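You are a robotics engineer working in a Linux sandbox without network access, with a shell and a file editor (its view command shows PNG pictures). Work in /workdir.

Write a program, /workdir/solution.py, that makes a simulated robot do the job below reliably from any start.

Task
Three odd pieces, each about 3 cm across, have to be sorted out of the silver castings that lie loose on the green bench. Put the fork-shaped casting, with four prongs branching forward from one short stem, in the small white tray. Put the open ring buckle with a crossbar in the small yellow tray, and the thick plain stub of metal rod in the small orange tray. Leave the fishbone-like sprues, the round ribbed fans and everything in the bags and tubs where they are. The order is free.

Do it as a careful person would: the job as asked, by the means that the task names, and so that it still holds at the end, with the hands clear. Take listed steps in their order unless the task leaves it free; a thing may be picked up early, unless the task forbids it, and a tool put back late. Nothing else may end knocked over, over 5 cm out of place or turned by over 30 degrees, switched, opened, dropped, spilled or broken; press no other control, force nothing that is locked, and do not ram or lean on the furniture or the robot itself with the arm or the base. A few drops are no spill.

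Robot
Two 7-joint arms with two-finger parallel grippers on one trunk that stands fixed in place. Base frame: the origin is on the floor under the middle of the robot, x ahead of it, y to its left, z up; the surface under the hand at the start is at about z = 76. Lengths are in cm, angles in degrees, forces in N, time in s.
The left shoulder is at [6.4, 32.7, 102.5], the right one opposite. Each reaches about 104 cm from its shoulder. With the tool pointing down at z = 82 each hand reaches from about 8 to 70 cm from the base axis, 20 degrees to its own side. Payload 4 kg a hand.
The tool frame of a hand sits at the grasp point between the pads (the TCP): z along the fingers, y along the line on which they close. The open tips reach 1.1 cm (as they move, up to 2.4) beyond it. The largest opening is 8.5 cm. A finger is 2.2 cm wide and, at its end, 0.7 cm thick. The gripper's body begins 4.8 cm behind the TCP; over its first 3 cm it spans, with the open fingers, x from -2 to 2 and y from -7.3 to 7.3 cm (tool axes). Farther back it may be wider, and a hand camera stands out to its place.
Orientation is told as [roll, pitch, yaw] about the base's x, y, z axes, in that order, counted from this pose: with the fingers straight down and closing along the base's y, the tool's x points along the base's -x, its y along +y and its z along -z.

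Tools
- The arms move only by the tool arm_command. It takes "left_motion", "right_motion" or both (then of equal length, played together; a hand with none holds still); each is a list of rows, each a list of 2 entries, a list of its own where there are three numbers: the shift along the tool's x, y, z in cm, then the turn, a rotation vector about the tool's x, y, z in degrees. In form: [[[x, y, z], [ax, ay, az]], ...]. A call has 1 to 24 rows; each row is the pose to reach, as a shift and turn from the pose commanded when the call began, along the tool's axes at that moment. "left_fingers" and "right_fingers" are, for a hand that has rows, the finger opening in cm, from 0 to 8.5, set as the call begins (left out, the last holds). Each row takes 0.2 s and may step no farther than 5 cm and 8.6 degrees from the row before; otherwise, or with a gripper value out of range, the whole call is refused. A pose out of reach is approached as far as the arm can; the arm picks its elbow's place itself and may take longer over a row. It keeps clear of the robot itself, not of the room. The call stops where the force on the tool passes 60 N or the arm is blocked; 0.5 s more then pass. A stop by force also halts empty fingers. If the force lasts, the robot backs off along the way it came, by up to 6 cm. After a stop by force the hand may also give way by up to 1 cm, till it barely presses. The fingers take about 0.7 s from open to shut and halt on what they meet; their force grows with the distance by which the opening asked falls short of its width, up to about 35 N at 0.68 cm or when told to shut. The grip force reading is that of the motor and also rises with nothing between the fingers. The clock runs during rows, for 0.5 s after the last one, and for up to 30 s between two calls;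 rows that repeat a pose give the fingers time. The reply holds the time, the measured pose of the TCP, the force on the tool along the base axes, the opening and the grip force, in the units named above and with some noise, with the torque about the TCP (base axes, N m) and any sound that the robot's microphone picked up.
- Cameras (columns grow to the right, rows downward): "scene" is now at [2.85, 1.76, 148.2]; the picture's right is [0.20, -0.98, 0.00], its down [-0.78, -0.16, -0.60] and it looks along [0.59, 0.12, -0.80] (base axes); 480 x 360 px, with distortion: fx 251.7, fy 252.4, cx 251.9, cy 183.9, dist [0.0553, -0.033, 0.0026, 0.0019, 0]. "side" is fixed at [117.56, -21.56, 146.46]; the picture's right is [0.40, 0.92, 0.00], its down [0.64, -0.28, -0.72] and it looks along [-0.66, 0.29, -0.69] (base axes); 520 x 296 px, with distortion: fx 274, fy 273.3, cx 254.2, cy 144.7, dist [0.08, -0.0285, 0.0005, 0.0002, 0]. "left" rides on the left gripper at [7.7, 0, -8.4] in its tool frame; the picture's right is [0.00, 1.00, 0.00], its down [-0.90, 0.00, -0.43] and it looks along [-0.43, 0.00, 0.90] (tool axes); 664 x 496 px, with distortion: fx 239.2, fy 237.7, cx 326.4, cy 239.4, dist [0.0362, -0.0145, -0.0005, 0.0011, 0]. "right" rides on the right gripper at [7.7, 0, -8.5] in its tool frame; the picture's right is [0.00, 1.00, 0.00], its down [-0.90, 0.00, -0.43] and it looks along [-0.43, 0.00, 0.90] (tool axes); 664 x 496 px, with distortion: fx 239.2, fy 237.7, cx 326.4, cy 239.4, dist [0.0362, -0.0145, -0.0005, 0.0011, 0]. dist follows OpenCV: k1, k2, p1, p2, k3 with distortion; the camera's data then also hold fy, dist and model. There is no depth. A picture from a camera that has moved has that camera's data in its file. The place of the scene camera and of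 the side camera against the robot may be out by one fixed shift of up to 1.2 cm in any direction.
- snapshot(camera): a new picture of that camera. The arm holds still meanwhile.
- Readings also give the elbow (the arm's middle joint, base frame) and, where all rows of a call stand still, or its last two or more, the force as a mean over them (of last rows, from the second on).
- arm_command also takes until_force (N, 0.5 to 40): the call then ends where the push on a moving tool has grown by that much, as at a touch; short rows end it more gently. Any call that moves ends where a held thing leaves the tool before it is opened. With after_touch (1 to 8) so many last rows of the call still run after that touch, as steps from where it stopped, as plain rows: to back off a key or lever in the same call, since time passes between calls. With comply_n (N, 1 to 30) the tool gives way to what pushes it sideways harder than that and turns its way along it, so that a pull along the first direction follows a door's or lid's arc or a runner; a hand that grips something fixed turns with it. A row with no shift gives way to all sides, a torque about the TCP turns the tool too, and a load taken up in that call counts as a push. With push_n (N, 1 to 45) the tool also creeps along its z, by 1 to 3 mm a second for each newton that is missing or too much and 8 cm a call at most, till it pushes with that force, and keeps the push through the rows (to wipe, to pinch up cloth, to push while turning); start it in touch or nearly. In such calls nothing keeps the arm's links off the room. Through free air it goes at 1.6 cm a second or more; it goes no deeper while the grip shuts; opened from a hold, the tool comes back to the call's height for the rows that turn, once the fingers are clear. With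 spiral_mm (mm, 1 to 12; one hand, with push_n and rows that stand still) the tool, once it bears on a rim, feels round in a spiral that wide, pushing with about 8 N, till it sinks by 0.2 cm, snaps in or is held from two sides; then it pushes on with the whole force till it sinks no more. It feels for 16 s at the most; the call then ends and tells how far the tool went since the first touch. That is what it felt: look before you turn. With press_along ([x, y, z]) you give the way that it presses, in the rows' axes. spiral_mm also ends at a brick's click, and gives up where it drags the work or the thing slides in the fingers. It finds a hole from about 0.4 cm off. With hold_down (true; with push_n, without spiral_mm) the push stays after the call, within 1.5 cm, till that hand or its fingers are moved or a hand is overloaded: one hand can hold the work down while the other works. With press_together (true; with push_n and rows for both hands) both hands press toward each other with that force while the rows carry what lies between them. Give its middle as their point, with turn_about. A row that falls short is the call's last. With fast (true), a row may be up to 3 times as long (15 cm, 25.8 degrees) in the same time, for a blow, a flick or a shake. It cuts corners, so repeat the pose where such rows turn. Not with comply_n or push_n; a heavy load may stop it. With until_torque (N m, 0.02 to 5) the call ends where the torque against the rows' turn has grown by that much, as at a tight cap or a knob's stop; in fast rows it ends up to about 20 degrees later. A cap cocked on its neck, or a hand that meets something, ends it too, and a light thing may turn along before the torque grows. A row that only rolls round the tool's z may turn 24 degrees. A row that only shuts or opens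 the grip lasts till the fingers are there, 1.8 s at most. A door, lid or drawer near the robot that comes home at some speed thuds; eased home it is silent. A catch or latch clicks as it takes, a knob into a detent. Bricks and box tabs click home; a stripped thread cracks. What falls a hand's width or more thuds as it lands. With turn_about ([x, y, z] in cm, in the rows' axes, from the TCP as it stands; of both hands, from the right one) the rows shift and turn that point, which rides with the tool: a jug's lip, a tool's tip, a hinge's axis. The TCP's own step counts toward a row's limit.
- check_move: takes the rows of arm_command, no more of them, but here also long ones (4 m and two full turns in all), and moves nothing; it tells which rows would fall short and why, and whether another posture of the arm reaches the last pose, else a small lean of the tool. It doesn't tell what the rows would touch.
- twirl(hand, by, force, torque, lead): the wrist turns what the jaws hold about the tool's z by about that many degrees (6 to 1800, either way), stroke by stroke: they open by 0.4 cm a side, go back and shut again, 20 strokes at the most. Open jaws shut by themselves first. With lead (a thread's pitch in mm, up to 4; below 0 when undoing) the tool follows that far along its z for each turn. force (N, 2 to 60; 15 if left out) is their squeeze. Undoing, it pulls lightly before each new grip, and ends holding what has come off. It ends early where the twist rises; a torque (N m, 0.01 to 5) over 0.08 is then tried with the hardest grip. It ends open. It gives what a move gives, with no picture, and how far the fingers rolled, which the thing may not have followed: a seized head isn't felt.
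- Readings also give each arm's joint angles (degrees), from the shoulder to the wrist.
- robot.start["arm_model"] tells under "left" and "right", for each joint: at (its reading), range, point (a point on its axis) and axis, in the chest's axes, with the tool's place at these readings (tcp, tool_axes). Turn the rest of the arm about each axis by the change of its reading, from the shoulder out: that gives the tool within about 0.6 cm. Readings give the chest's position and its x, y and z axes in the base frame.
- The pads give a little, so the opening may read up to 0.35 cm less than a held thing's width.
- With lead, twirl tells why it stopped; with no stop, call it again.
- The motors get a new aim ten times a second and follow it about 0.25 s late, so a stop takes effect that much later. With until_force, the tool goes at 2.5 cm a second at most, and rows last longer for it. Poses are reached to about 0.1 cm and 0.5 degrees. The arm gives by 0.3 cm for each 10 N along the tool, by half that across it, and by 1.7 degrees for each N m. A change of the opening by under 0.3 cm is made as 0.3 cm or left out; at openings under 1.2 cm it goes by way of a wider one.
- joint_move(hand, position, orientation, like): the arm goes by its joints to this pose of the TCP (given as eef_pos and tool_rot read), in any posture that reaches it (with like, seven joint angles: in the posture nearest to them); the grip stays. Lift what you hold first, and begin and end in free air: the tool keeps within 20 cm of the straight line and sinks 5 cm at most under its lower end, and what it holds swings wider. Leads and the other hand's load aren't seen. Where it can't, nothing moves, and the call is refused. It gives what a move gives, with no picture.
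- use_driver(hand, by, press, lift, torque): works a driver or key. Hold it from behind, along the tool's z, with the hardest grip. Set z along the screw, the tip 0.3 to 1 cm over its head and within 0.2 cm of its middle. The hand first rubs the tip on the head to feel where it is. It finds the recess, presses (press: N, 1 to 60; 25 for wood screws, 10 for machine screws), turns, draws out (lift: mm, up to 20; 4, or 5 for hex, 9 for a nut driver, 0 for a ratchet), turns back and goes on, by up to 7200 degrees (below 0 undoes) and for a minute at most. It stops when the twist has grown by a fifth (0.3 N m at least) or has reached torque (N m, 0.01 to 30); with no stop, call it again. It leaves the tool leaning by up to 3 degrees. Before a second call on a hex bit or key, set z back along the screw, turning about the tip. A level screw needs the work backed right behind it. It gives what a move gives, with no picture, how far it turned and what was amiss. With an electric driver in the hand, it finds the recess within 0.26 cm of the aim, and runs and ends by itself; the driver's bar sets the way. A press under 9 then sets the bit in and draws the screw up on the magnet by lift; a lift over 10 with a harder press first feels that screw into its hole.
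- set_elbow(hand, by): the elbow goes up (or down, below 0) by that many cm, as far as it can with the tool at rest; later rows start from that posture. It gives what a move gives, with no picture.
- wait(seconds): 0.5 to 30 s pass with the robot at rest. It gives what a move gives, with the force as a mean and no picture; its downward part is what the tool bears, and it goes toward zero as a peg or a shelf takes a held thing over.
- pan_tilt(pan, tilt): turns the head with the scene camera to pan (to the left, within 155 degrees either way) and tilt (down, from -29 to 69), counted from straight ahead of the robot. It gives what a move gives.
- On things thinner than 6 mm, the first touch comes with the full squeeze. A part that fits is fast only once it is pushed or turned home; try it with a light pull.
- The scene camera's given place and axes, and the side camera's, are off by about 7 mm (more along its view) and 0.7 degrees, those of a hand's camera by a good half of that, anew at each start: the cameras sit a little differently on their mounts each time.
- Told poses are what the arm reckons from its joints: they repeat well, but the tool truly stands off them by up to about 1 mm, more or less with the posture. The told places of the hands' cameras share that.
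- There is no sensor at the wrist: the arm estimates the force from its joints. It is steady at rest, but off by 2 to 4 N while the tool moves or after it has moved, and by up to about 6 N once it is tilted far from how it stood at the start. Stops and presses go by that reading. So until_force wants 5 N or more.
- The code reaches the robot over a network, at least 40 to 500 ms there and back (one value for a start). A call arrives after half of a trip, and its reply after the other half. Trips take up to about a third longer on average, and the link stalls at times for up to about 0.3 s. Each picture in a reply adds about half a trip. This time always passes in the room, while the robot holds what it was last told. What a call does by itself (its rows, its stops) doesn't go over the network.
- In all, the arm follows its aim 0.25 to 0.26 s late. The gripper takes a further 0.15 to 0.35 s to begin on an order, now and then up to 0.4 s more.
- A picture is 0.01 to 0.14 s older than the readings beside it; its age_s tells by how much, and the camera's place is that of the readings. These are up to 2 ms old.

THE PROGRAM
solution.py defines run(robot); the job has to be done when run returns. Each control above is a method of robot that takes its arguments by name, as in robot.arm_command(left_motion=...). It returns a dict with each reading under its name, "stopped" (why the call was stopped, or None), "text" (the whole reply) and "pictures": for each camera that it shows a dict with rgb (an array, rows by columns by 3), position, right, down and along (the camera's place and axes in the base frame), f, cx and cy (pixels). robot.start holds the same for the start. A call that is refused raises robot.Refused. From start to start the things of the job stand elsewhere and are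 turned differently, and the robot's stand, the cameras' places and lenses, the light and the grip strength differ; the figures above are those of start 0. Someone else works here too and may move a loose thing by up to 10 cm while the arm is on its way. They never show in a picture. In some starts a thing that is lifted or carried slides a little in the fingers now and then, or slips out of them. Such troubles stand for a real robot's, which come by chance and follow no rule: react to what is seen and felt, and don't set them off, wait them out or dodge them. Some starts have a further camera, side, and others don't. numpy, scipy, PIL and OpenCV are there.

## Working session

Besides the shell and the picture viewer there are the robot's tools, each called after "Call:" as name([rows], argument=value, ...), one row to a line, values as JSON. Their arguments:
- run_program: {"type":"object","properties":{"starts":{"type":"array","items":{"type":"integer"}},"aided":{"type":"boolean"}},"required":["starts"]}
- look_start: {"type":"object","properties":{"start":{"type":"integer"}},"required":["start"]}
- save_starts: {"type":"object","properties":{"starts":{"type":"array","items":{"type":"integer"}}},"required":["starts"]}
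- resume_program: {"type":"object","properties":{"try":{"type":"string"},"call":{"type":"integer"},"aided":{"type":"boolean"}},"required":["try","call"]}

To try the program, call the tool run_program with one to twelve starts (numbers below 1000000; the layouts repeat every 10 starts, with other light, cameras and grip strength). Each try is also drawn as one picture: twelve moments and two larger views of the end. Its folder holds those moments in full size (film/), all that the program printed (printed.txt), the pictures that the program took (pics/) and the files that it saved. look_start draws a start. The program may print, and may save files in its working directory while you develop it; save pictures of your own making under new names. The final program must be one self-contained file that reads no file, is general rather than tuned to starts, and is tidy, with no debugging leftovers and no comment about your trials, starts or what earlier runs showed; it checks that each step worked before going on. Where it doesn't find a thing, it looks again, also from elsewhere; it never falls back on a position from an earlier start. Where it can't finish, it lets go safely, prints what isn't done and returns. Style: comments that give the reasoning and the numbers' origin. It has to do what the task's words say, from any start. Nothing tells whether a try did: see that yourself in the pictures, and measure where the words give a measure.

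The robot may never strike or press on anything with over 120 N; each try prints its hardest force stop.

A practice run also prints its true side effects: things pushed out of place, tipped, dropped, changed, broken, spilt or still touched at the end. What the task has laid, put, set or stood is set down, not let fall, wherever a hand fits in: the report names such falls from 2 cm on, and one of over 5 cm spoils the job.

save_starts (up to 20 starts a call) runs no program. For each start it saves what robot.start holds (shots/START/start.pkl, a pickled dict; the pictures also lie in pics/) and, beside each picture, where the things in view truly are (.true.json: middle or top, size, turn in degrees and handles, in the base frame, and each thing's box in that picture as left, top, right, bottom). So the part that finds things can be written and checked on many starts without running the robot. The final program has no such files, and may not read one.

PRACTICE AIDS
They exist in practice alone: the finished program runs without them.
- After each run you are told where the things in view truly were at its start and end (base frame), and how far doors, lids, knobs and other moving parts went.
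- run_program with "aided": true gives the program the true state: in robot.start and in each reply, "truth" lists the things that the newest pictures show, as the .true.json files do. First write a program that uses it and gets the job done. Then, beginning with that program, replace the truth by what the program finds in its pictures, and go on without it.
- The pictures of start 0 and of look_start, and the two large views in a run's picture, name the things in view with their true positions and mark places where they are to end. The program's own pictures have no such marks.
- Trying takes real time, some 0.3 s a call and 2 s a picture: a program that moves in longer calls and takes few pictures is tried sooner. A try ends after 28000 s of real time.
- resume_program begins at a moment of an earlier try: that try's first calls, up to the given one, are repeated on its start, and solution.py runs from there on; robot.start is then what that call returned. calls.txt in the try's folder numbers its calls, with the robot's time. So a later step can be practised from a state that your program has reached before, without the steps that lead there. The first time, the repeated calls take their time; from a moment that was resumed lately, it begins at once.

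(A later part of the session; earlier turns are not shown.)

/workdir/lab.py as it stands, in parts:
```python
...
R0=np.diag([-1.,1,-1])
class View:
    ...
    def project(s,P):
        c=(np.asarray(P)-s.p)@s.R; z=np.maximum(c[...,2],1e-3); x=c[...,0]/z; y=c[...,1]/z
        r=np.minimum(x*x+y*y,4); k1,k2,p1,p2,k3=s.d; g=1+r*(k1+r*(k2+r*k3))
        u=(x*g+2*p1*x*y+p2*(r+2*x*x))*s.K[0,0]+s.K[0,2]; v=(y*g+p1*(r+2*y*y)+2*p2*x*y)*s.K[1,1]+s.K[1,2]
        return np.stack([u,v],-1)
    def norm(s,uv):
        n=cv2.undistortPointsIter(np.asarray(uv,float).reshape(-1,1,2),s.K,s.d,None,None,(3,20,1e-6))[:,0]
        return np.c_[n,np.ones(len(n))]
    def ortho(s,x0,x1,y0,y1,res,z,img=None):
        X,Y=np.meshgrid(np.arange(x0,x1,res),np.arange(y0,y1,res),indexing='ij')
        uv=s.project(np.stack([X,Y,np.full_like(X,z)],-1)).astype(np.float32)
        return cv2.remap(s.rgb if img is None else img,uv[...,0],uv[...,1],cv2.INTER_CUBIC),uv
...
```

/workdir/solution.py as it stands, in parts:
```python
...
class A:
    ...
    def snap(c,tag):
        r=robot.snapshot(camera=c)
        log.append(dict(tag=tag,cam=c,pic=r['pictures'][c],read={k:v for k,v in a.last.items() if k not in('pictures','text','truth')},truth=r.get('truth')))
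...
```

View /workdir/view/o.png

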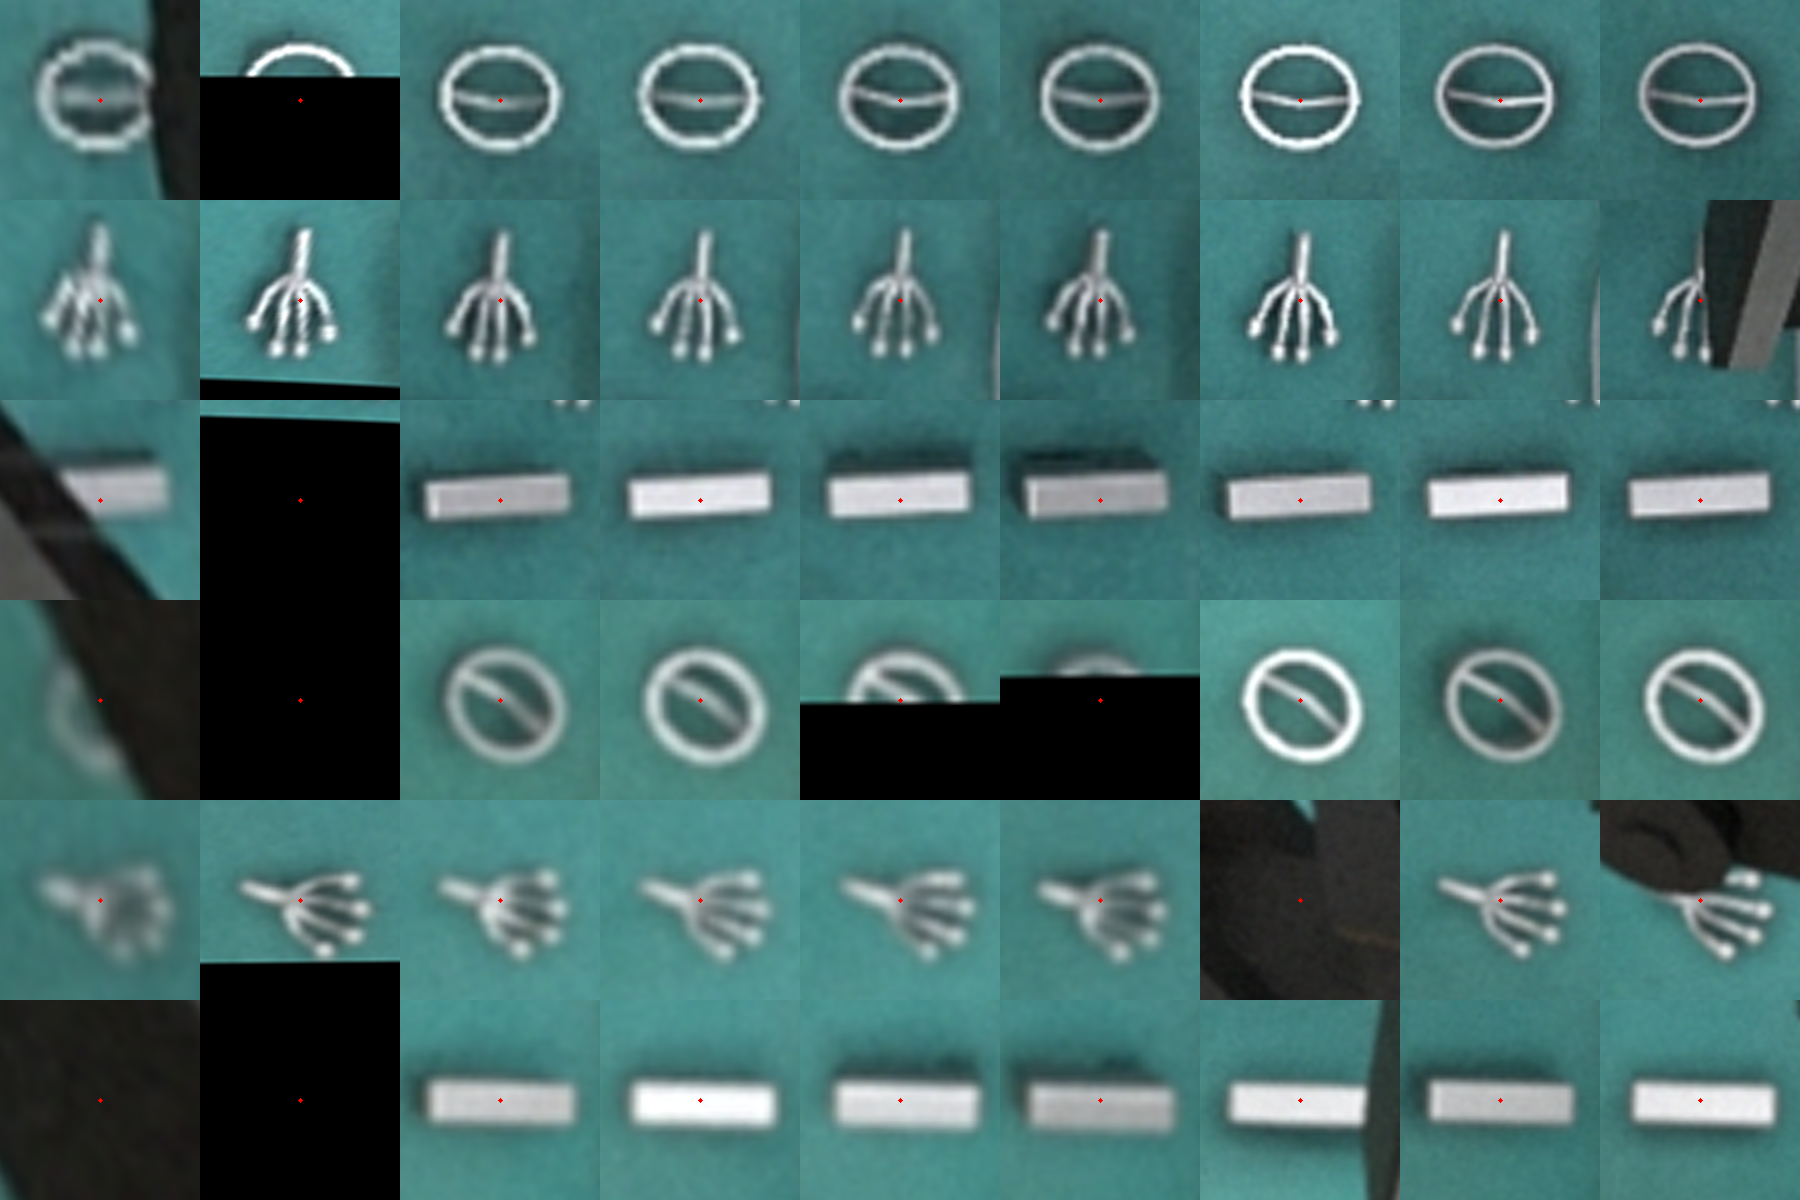

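```bash
cd /workdir; ls; python3 - <<'EOF'
from lab import *
# fingertip projection check + crops
E={(0,'right'):[-0.06,0.15,-0.17,0,-0.06,0.22],(0,'left'):[0.53,0.43,0.64,0.19,0.04,-0.03],(8,'right'):[-0.39,0.13,-0.16,0.55,0.23,-0.34],(8,'left'):[0.26,0.06,-1.22,-0.19,0,0.06]}
def tip(w): return 1.1+np.sqrt(5.75**2-(3.7-(8.54-w)/2)**2)-4.4
rows=[]
for st in (0,8):
    L=pickle.load(open(f'runs/003_start{st}/log.pkl','rb'))
    row=[]
    for k in (8,11,17,22):
        l=L[k]; c=l['cam']; v=View(l['pic'],np.array(E[st,c])); r=l['read']
        p=np.array(r[c+'_eef_pos']); R=Rot.from_euler('xyz',r[c+'_tool_rot'],degrees=True).as_matrix()@R0; w=r[c+'_grip_width']
        im=cv2.resize(v.rgb,None,fx=4,fy=4,interpolation=cv2.INTER_CUBIC)
        im=np.clip((im/255.)**.6*255,0,255).astype(np.uint8)
        for s in (-1,1):
            for x in (-1.1,1.1):
                for y in (0,.7):
                    for z in (0,-3.75):
                        uv=v.project(p+R@[x,s*(w/2+y),tip(w)+z]); cv2.circle(im,tuple(((uv+.5)*4-.5).round().astype(int)),3,(255,0,0) if z==0 else (255,255,0),-1)
        x0=180 if w>8 else 235
        row.append(im[240*4:400*4,x0*4:(x0+(300 if w>8 else 180))*4]); print(st,k,w)
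    rows.append(np.hstack([row[0],row[1]])); rows.append(np.hstack([row[3],row[2]]))
cv2.imwrite('view/tips.png',cv2.resize(np.vstack(rows)[:,:,::-1],None,fx=.7,fy=.7,interpolation=cv2.INTER_AREA))
EOF
```

```text
lab.py
pics
runs
shots
solution.py
start0
view
0 8 8.52
0 11 3.96
0 17 1.96
0 22 8.52
8 8 8.53
8 11 3.95
8 17 1.95
8 22 8.53
```

View /workdir/view/tips.png

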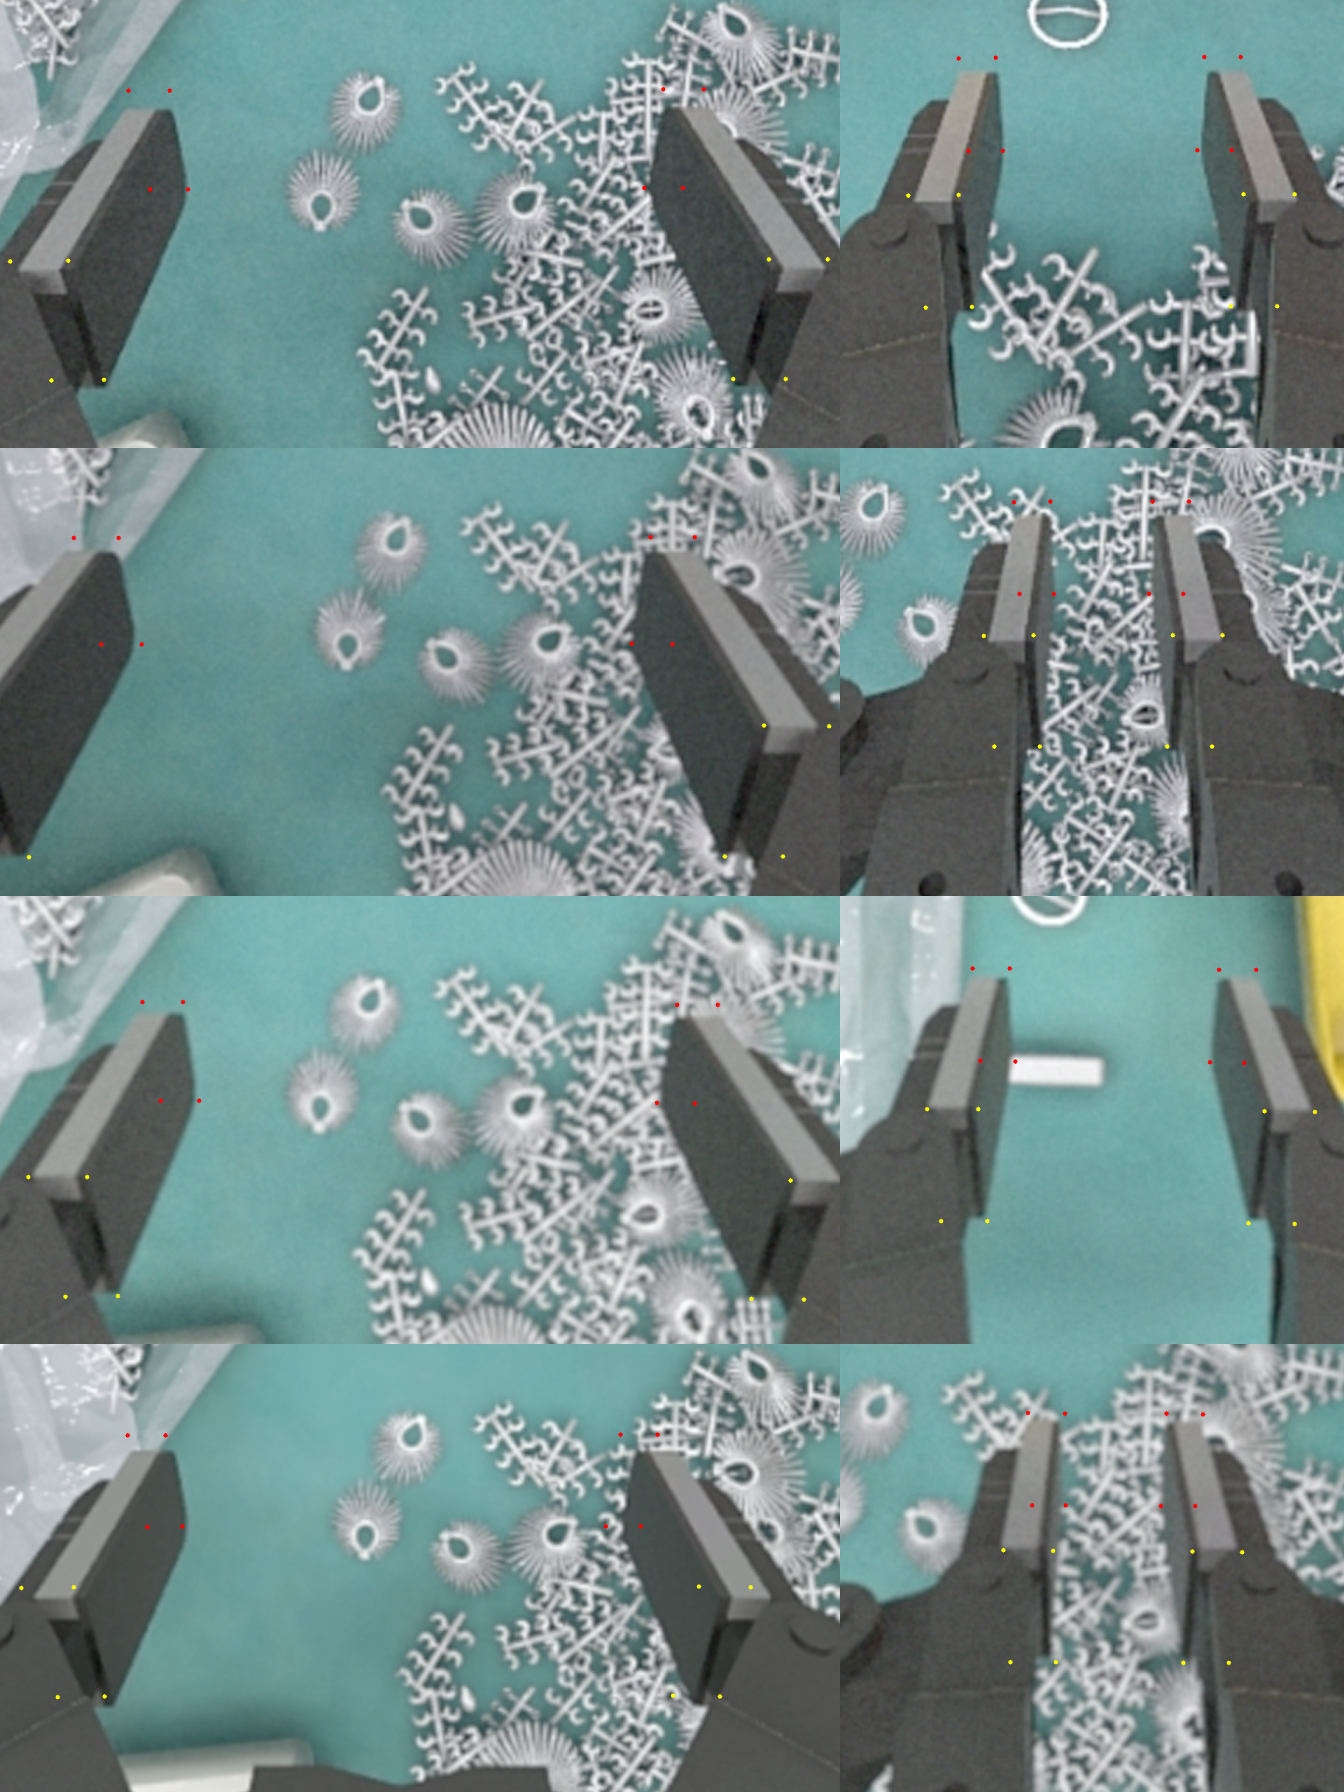

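```bash
cd /workdir; python3 - <<'EOF'
from lab import *
E={(0,'right'):[-0.06,0.15,-0.17,0,-0.06,0.22],(0,'left'):[0.53,0.43,0.64,0.19,0.04,-0.03]}
L=pickle.load(open(f'runs/003_start0/log.pkl','rb'))
V=[View(l['pic'],np.array(E.get((0,l['cam']),np.zeros(6)))) for l in L]
def green(v):
    f=cv2.GaussianBlur(v.rgb,(0,0),1).astype(np.float32)+4
    a=np.log(f[...,1]/f[...,0]); b=np.log(f[...,2]/f[...,1])
    return a,b
out=[]
for k in (1,0,8,9,22,24,2,3):
    a,b=green(V[k])
    out.append(np.hstack([cv2.resize(cv2.applyColorMap(np.clip(a*255,0,255).astype(np.uint8),cv2.COLORMAP_JET),(498,372)),]))
cv2.imwrite('view/g.png',np.vstack([np.hstack(out[:4]),np.hstack(out[4:])]))
X,Y=np.meshgrid(np.arange(30,105,.25),np.arange(-35,55,.25),indexing='ij')
zs=np.arange(76,98,.5); free=np.zeros((len(zs),)+X.shape,bool)
for v,l in zip(V,L):
    if l['tag']=='hand': continue
    a,b=green(v); m=((a>.45)&(b>-.25)&(b<.2)&(v.rgb.max(2)>50)).astype(np.uint8); m=cv2.erode(m,np.ones((3,3)))
    for i,z in enumerate(zs):
        uv=v.project(np.stack([X,Y,X*0+z],-1)).astype(np.float32)
        if z<v.p[2]-2: free[i]|=cv2.remap(m,uv[...,0],uv[...,1],cv2.INTER_NEAREST)>0
H=np.where(free.any(0),free.argmax(0),len(zs))*.5
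im=cv2.applyColorMap(np.clip(H/20*255,0,255).astype(np.uint8),cv2.COLORMAP_TURBO)
o,_=V[8].ortho(30,105,-35,55,.25,76)
cv2.imwrite('view/h.png',cv2.resize(np.hstack([im,o[:,:,::-1]]),None,fx=2.5,fy=2.5))
EOF
```

```text
(no output)
```

View /workdir/view/g.png

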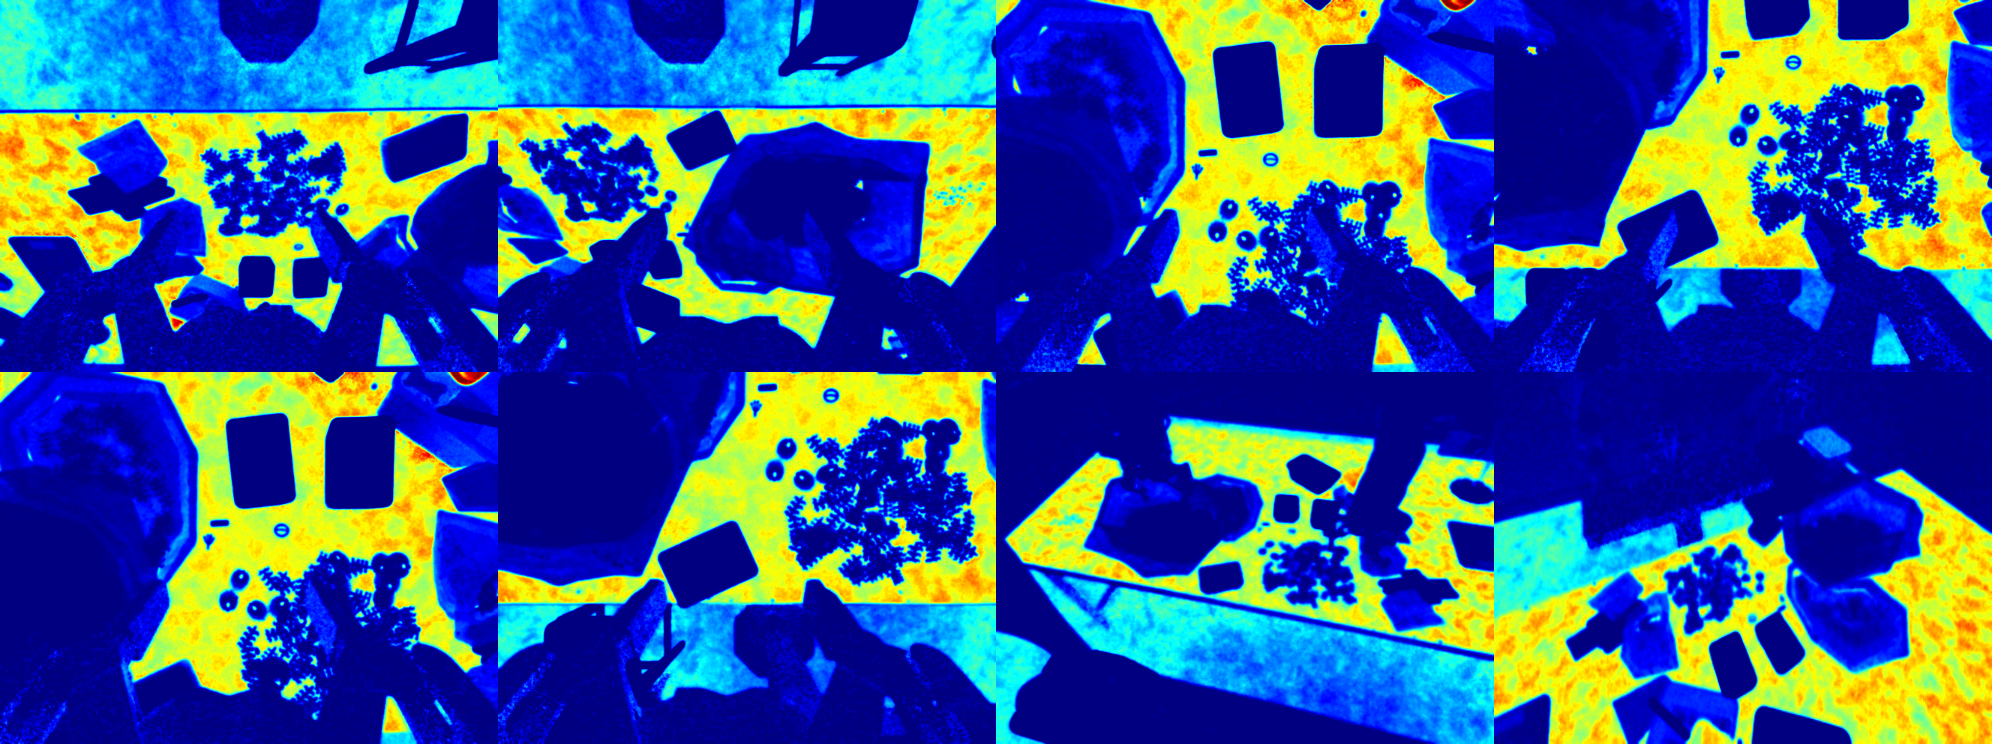

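View /workdir/view/h.png

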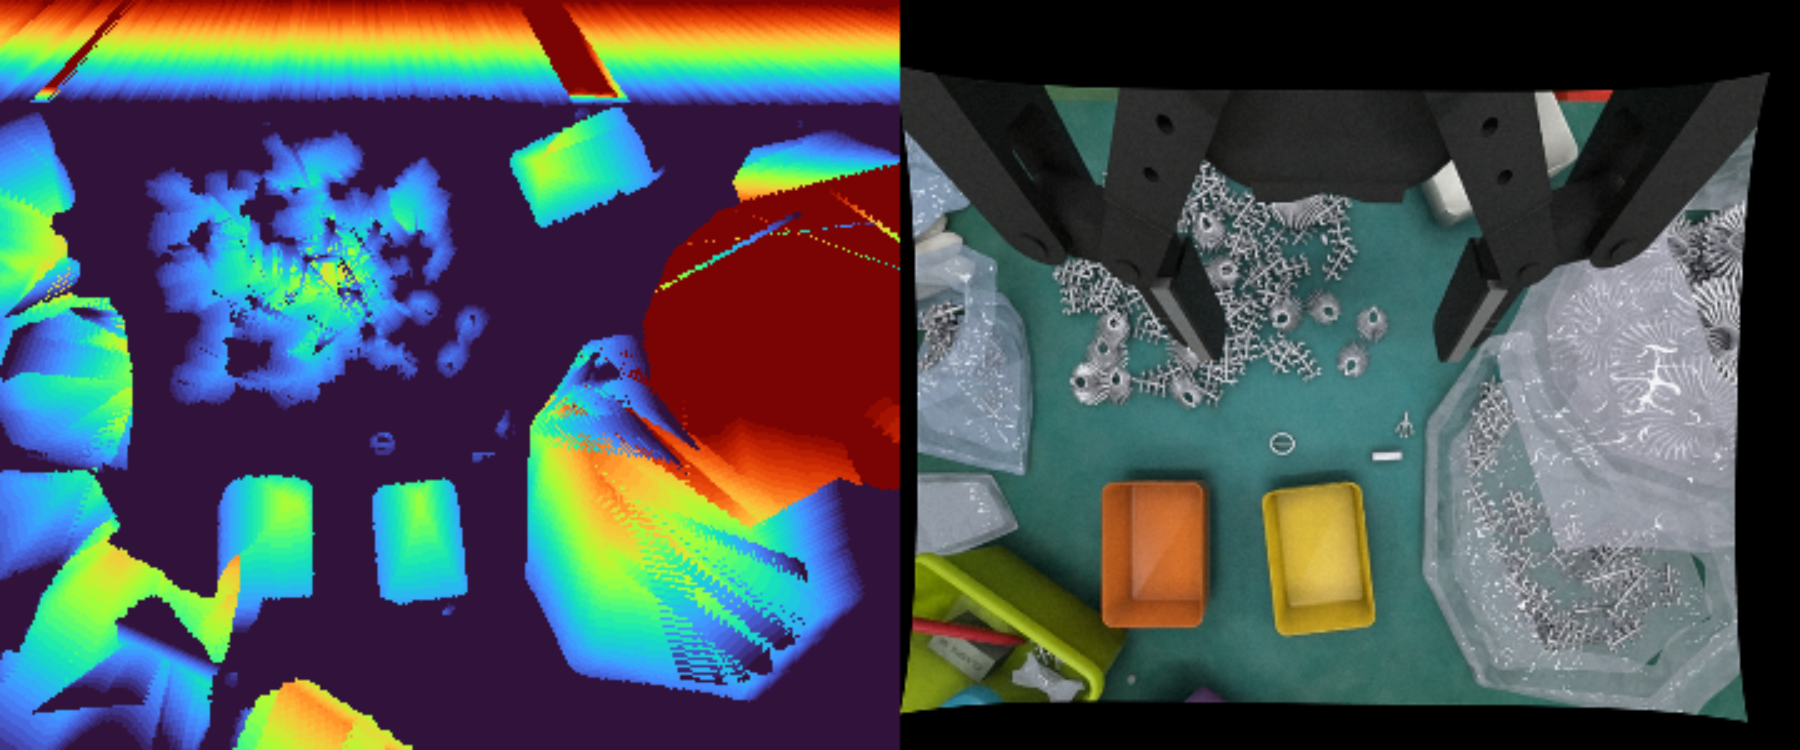

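```bash
cd /workdir; python3 - <<'EOF'
from lab import *
E={(0,'right'):[-0.06,0.15,-0.17,0,-0.06,0.22],(0,'left'):[0.53,0.43,0.64,0.19,0.04,-0.03]}
L=pickle.load(open(f'runs/003_start0/log.pkl','rb'))
V=[View(l['pic'],np.array(E.get((0,l['cam']),np.zeros(6)))) for l in L]
ks=[8,9,22,24,18,17,12,21]
x0,x1,y0,y1,res=38,102,-32,52,.2
zs=np.arange(76,98,.5); S=[]
G=[]
for k in ks:
    g=V[k].rgb.astype(np.float32); G.append(np.dstack([np.log(g[...,0]+10),(cv2.erode(cv2.morphologyEx((g.max(2)>62).astype(np.uint8),cv2.MORPH_CLOSE,np.ones((5,5))),np.ones((9,9)),borderValue=0)).astype(np.float32)]))
for z in zs:
    O=[V[k].ortho(x0,x1,y0,y1,res,z,img=g)[0] for k,g in zip(ks,G)]
    N=[];M=[]
    for o in O:
        a=cv2.GaussianBlur(o[...,0],(0,0),.8); a=a-cv2.GaussianBlur(a,(0,0),2.5); a=a/np.sqrt(cv2.GaussianBlur(a*a,(0,0),3)+.008**2); m=cv2.erode((o[...,1]>.9).astype(np.uint8),np.ones((7,7))).astype(np.float32); N.append(a*m); M.append(m)
    N=np.array(N); n=np.sum(M,0)
    s=cv2.GaussianBlur(N.sum(0)**2-(N**2).sum(0),(0,0),3)/(cv2.GaussianBlur(n*(n-1),(0,0),3)+2)
    S.append(s)
S=np.array(S); H=zs[S.argmax(0)]-76; c=S.max(0)
im=cv2.applyColorMap(np.clip(H/20*255,0,255).astype(np.uint8),cv2.COLORMAP_TURBO); im[c<.33]=255
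bar=cv2.applyColorMap(np.clip(np.linspace(0,20,im.shape[0])[:,None].repeat(14,1)/20*255,0,255).astype(np.uint8),cv2.COLORMAP_TURBO)
im=cv2.resize(np.hstack([im,bar]),None,fx=3.5,fy=3.5,interpolation=cv2.INTER_NEAREST)
for h in range(0,21,2): cv2.putText(im,str(h),(im.shape[1]-40,int(h/20*(im.shape[0]-1))+5),0,.6,(255,255,255),2)
for x in range(40,101,10): cv2.putText(im,str(x),(0,int((x-x0)/res*3.5)),0,.6,(0,0,0),2)
for y in range(-30,51,10): cv2.putText(im,str(y),(int((y-y0)/res*3.5),15),0,.6,(0,0,0),2)
cv2.imwrite('view/h.png',im)
EOF
```

```text
(no output)
```

View /workdir/view/h.png

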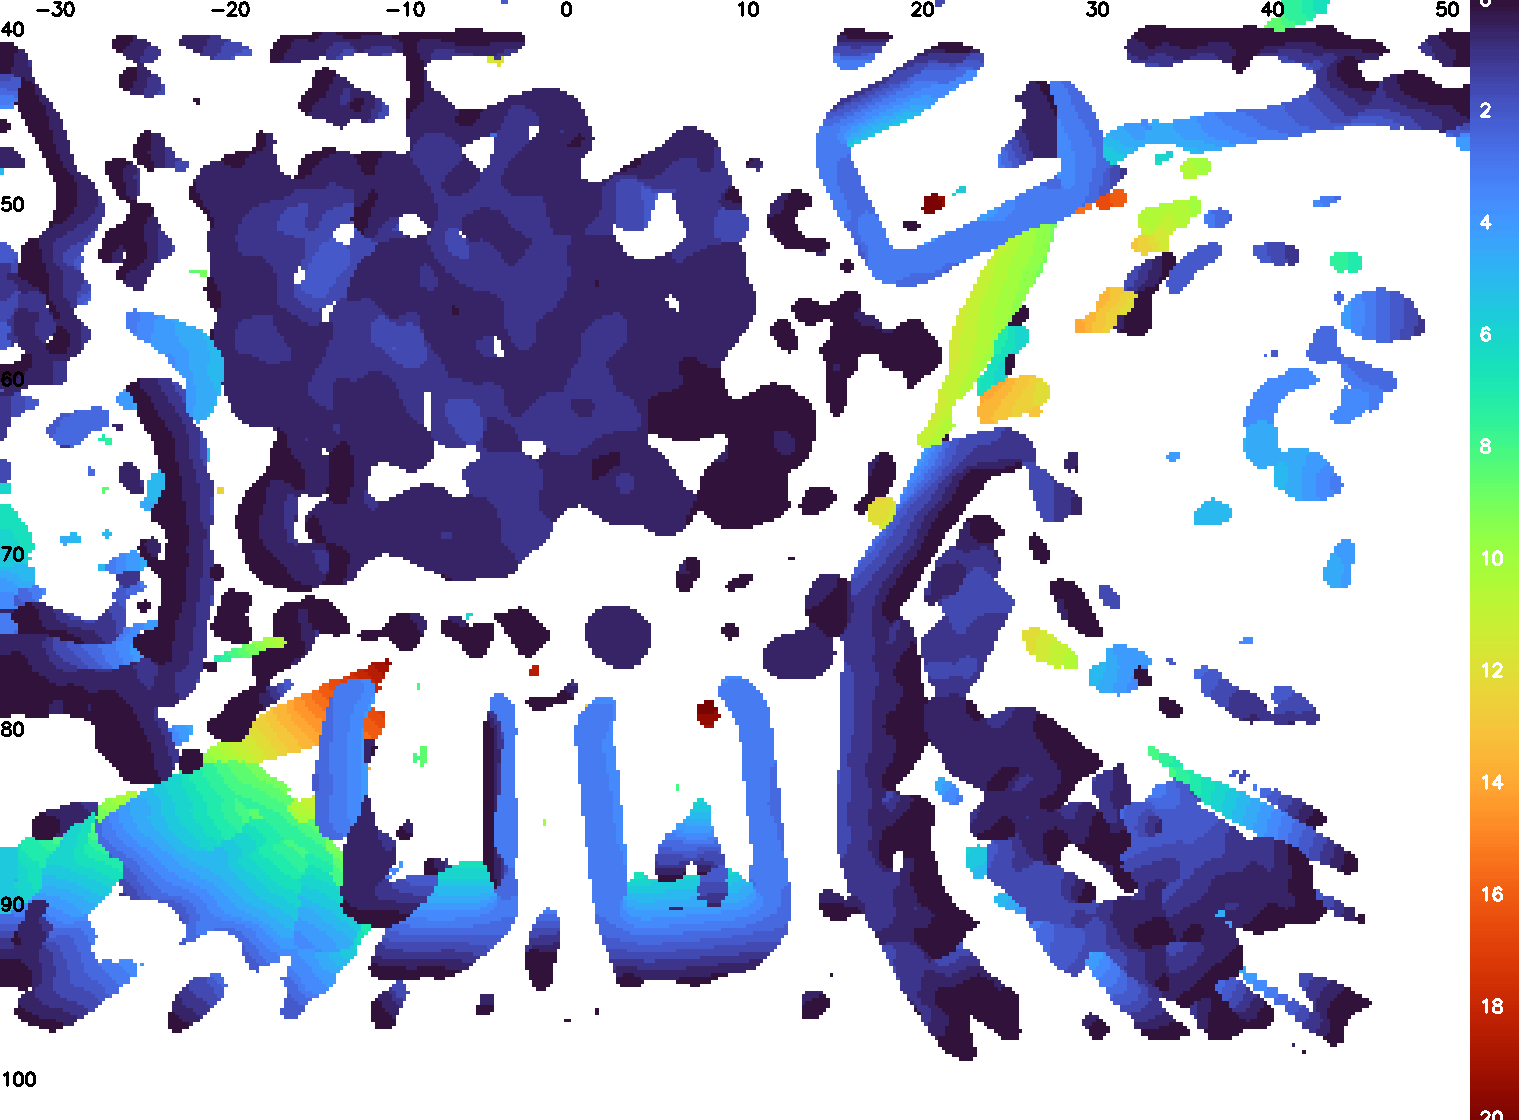

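```bash
cd /workdir; cat > logwrap.py <<'EOF'


# ---- development only: record every call ----
_run = run
def run(robot):
    import pickle, time
    log = [('start', {}, robot.start, 0)]
    class Tap:
        start = robot.start
        Refused = robot.Refused
        def __getattr__(self, name):
            def call(**kw):
                t = time.time()
                r = getattr(robot, name)(**kw)
                log.append((name, kw, r, time.time() - t))
                return r
            return call
    t0 = time.time()
    try:
        _run(Tap())
    finally:
        print('real', round(time.time() - t0), 'in calls', round(sum(l[3] for l in log)), 'calls', len(log))
        pickle.dump(log, open('log.pkl', 'wb'))
EOF
cat > exp1.py <<'EOF'
import numpy as np
from scipy.spatial.transform import Rotation as Rot
R0=np.diag([-1.,1,-1])
def axes(q): return Rot.from_euler('ZY',[q[3],-q[4]],degrees=True).as_matrix()@np.diag([1.,-1,-1])
def tip(w): return 1.1+np.sqrt(5.75**2-(3.7-(8.54-w)/2)**2)-4.4
S={'left':np.array([6,33,102.5]),'right':np.array([6,-33,102.5])}
class A:
    def __init__(s,robot):
        s.r=robot; s.last=robot.start; s.h={'left':-180,'right':180}
    def frame(s,h): return np.array(s.last[h+'_eef_pos']),Rot.from_euler('xyz',s.last[h+'_tool_rot'],degrees=True).as_matrix()@R0
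    def pose(s,h):
        p,R=s.frame(h); hd=np.degrees(np.arctan2(R[1,0],R[0,0])); hd=s.h[h]+(hd-s.h[h]+180)%360-180
        return np.r_[p,hd,np.degrees(np.arcsin(R[2,0]))]
    def show(s,tag,h):
        l=s.last; print(tag,h,l['time_s'],s.pose(h).round(2),'F',l[h+'_force'],'w',l[h+'_grip_width'],l[h+'_grasp_force'],l[h+'_joint angles'],l['stopped'],[x for x in l['text'].split('\n') if ':' not in x or not any(k in x.split(':')[0] for k in('left','right','time','chest','head'))])
    def go(s,h,q,step=4,fingers=None,tag='go',hold=0,**kw):
        q0=s.pose(h); q=np.array(q,float); d=q-q0
        n=int(max(1,np.ceil(np.linalg.norm(d[:3])/step),np.ceil(np.linalg.norm(d[3:])/7.5)))
        way=[q0+d*k/n for k in range(1,n+1)]+[q]*hold
        while way:
            pc,Rc=s.frame(h); part,way=way[:24],way[24:]
            rows=[[(Rc.T@(w[:3]-pc)).tolist(),Rot.from_matrix(Rc.T@axes(w)).as_rotvec(degrees=True).tolist()] for w in part]
            k={h+'_motion':rows}
            if fingers is not None: k[h+'_fingers']=fingers
            s.last=s.r.arm_command(**k,**kw); s.h[h]=part[-1][3]
            s.show(tag+str(q.round(2)),h)
            if s.last['stopped']: break
    def jm(s,h,q,like):
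        try:
            s.last=s.r.joint_move(hand=h,position=list(map(float,q[:3])),orientation=Rot.from_matrix(axes(q)@R0).as_euler('xyz',degrees=True).tolist(),like=like); s.h[h]=q[3]
            s.show('jm',h)
        except s.r.Refused as e:
            print('refused',e); s.go(h,q)
def run(robot):
    a=A(robot); snap=lambda c:robot.snapshot(camera=c)
    a.jm('left',[38,42,106,-90,0],[-10,10,0,90,0,80,90])
    a.jm('right',[55,-2,100,90,0],[30,35,0,65,0,80,55]); snap('right')
    a.go('right',[44,2,97,0,25]); snap('right')
    a.go('right',[66,-12,97,0,25]); snap('right')
    a.go('right',[40,-42,104,0,10])
    a.go('left',[52,5,102,-90,0]); snap('left')
    a.go('left',[42,20,99,0,25]); snap('left')
    a.go('left',[74,38,100,0,25]); snap('left')
    a.go('left',[68,10,97,0,25]); r=snap('left')
    trays=sorted([np.array(t['centre']) for t in robot.start['truth'] if t['name']=='sorting tray'],key=lambda p:p[1])
    h='left'
    def pitch(xy,hd,z=83):
        for th in range(0,45):
            q=np.r_[xy,z,hd,th]
            if np.linalg.norm(q[:3]-31*axes(q)[:,2]-S[h])<71.5: return th
        return 99
    for name,tray,wd in (('runner stub',0,(.9,3)),('ring buckle',1,(2,2.4)),('four-prong sprue',2,(1.9,2.6))):
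        t=[t for t in r['truth'] if t['name']==name][0]; c=np.array(t['centre']); print(t)
        opts=[(pitch(c[:2],hd)+(8 if k%2 else 0),(hd+180)%360-180,wd[k%2]) for k in range(4) for hd in [t['yaw']+90*k]]
        opts=[o for o in opts if abs(o[1]+15)<100]
        _,hd,w=min(opts); th=pitch(c[:2],hd); op=w+1.0
        if name.startswith('four') and w<2: c[:2]-=.5*np.array([np.cos(np.radians(t['yaw'])),np.sin(np.radians(t['yaw']))])
        R=axes([0,0,0,hd,th]); low=R@[-1.1,0,tip(w)]; mid=R@[-1.1*min(1,th/25)*.7,0,tip(w)]
        g=np.r_[c[:2]-mid[:2],76-low[2],hd,th]; z=np.r_[R[:,2],0,0]; up=np.array([0,0,1.,0,0])
        a.go(h,g-z*17,fingers=op); a.go(h,g-z*5); r=snap(h)
        a.go(h,g-z*.6,step=1.5); a.go(h,g+z*.5,step=.08,until_force=6,tag='touch')
        q=a.pose(h); print('tip height',q[2]+(R@[-1.1,0,tip(op)])[2]-76)
        a.go(h,q+up*.12,tag='back'); snap(h)
        a.go(h,a.pose(h),fingers=0,tag='close'); snap(h)
        a.go(h,a.pose(h)+up*4.3,step=1,tag='lift'); r=snap(h); print([t for t in r['truth'] if t['name']==name])
        c=trays[tray].copy(); 
        if tray<2: c[0]-=1.5
        hd=np.degrees(np.arctan2(*(c-S[h])[1::-1])); th=pitch(c[:2],hd); R=axes([0,0,0,hd,th]); low=R@[-1.1,0,tip(w)]
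        p=np.r_[c[:2]-low[:2],76-low[2],hd,th]
        if tray==2: 
            a.go(h,np.r_[trays[0][:2]+[-20,19],p[2]+4.4,0,0],step=2,tag='via'); a.go(h,np.r_[trays[0][:2]+[-33,21],p[2]+4.4,0,0],step=2,tag='via')
        a.go(h,p+up*4.4,step=2,tag='carry'); r=snap(h); print([t for t in r['truth'] if t['name']==name])
        a.go(h,p+up*1.2,step=1); a.go(h,p,step=.1,until_force=6,tag='floor')
        q=a.pose(h); print('tip height',q[2]+low[2]-76)
        a.go(h,q+up*.1,fingers=min(8.5,a.last[h+'_grip_width']+1),hold=3,tag='open')
        a.go(h,a.pose(h)+up*5,step=1.5,tag='rise'); r=snap(h)
        q=a.pose(h); a.go(h,np.r_[q[:3]+[-5,0,13],0,25],fingers=8.5); r=snap(h); print([t for t in r['truth'] if t['name']==name])
EOF
cat exp1.py logwrap.py > solution.py
```

```text
(no output)
```

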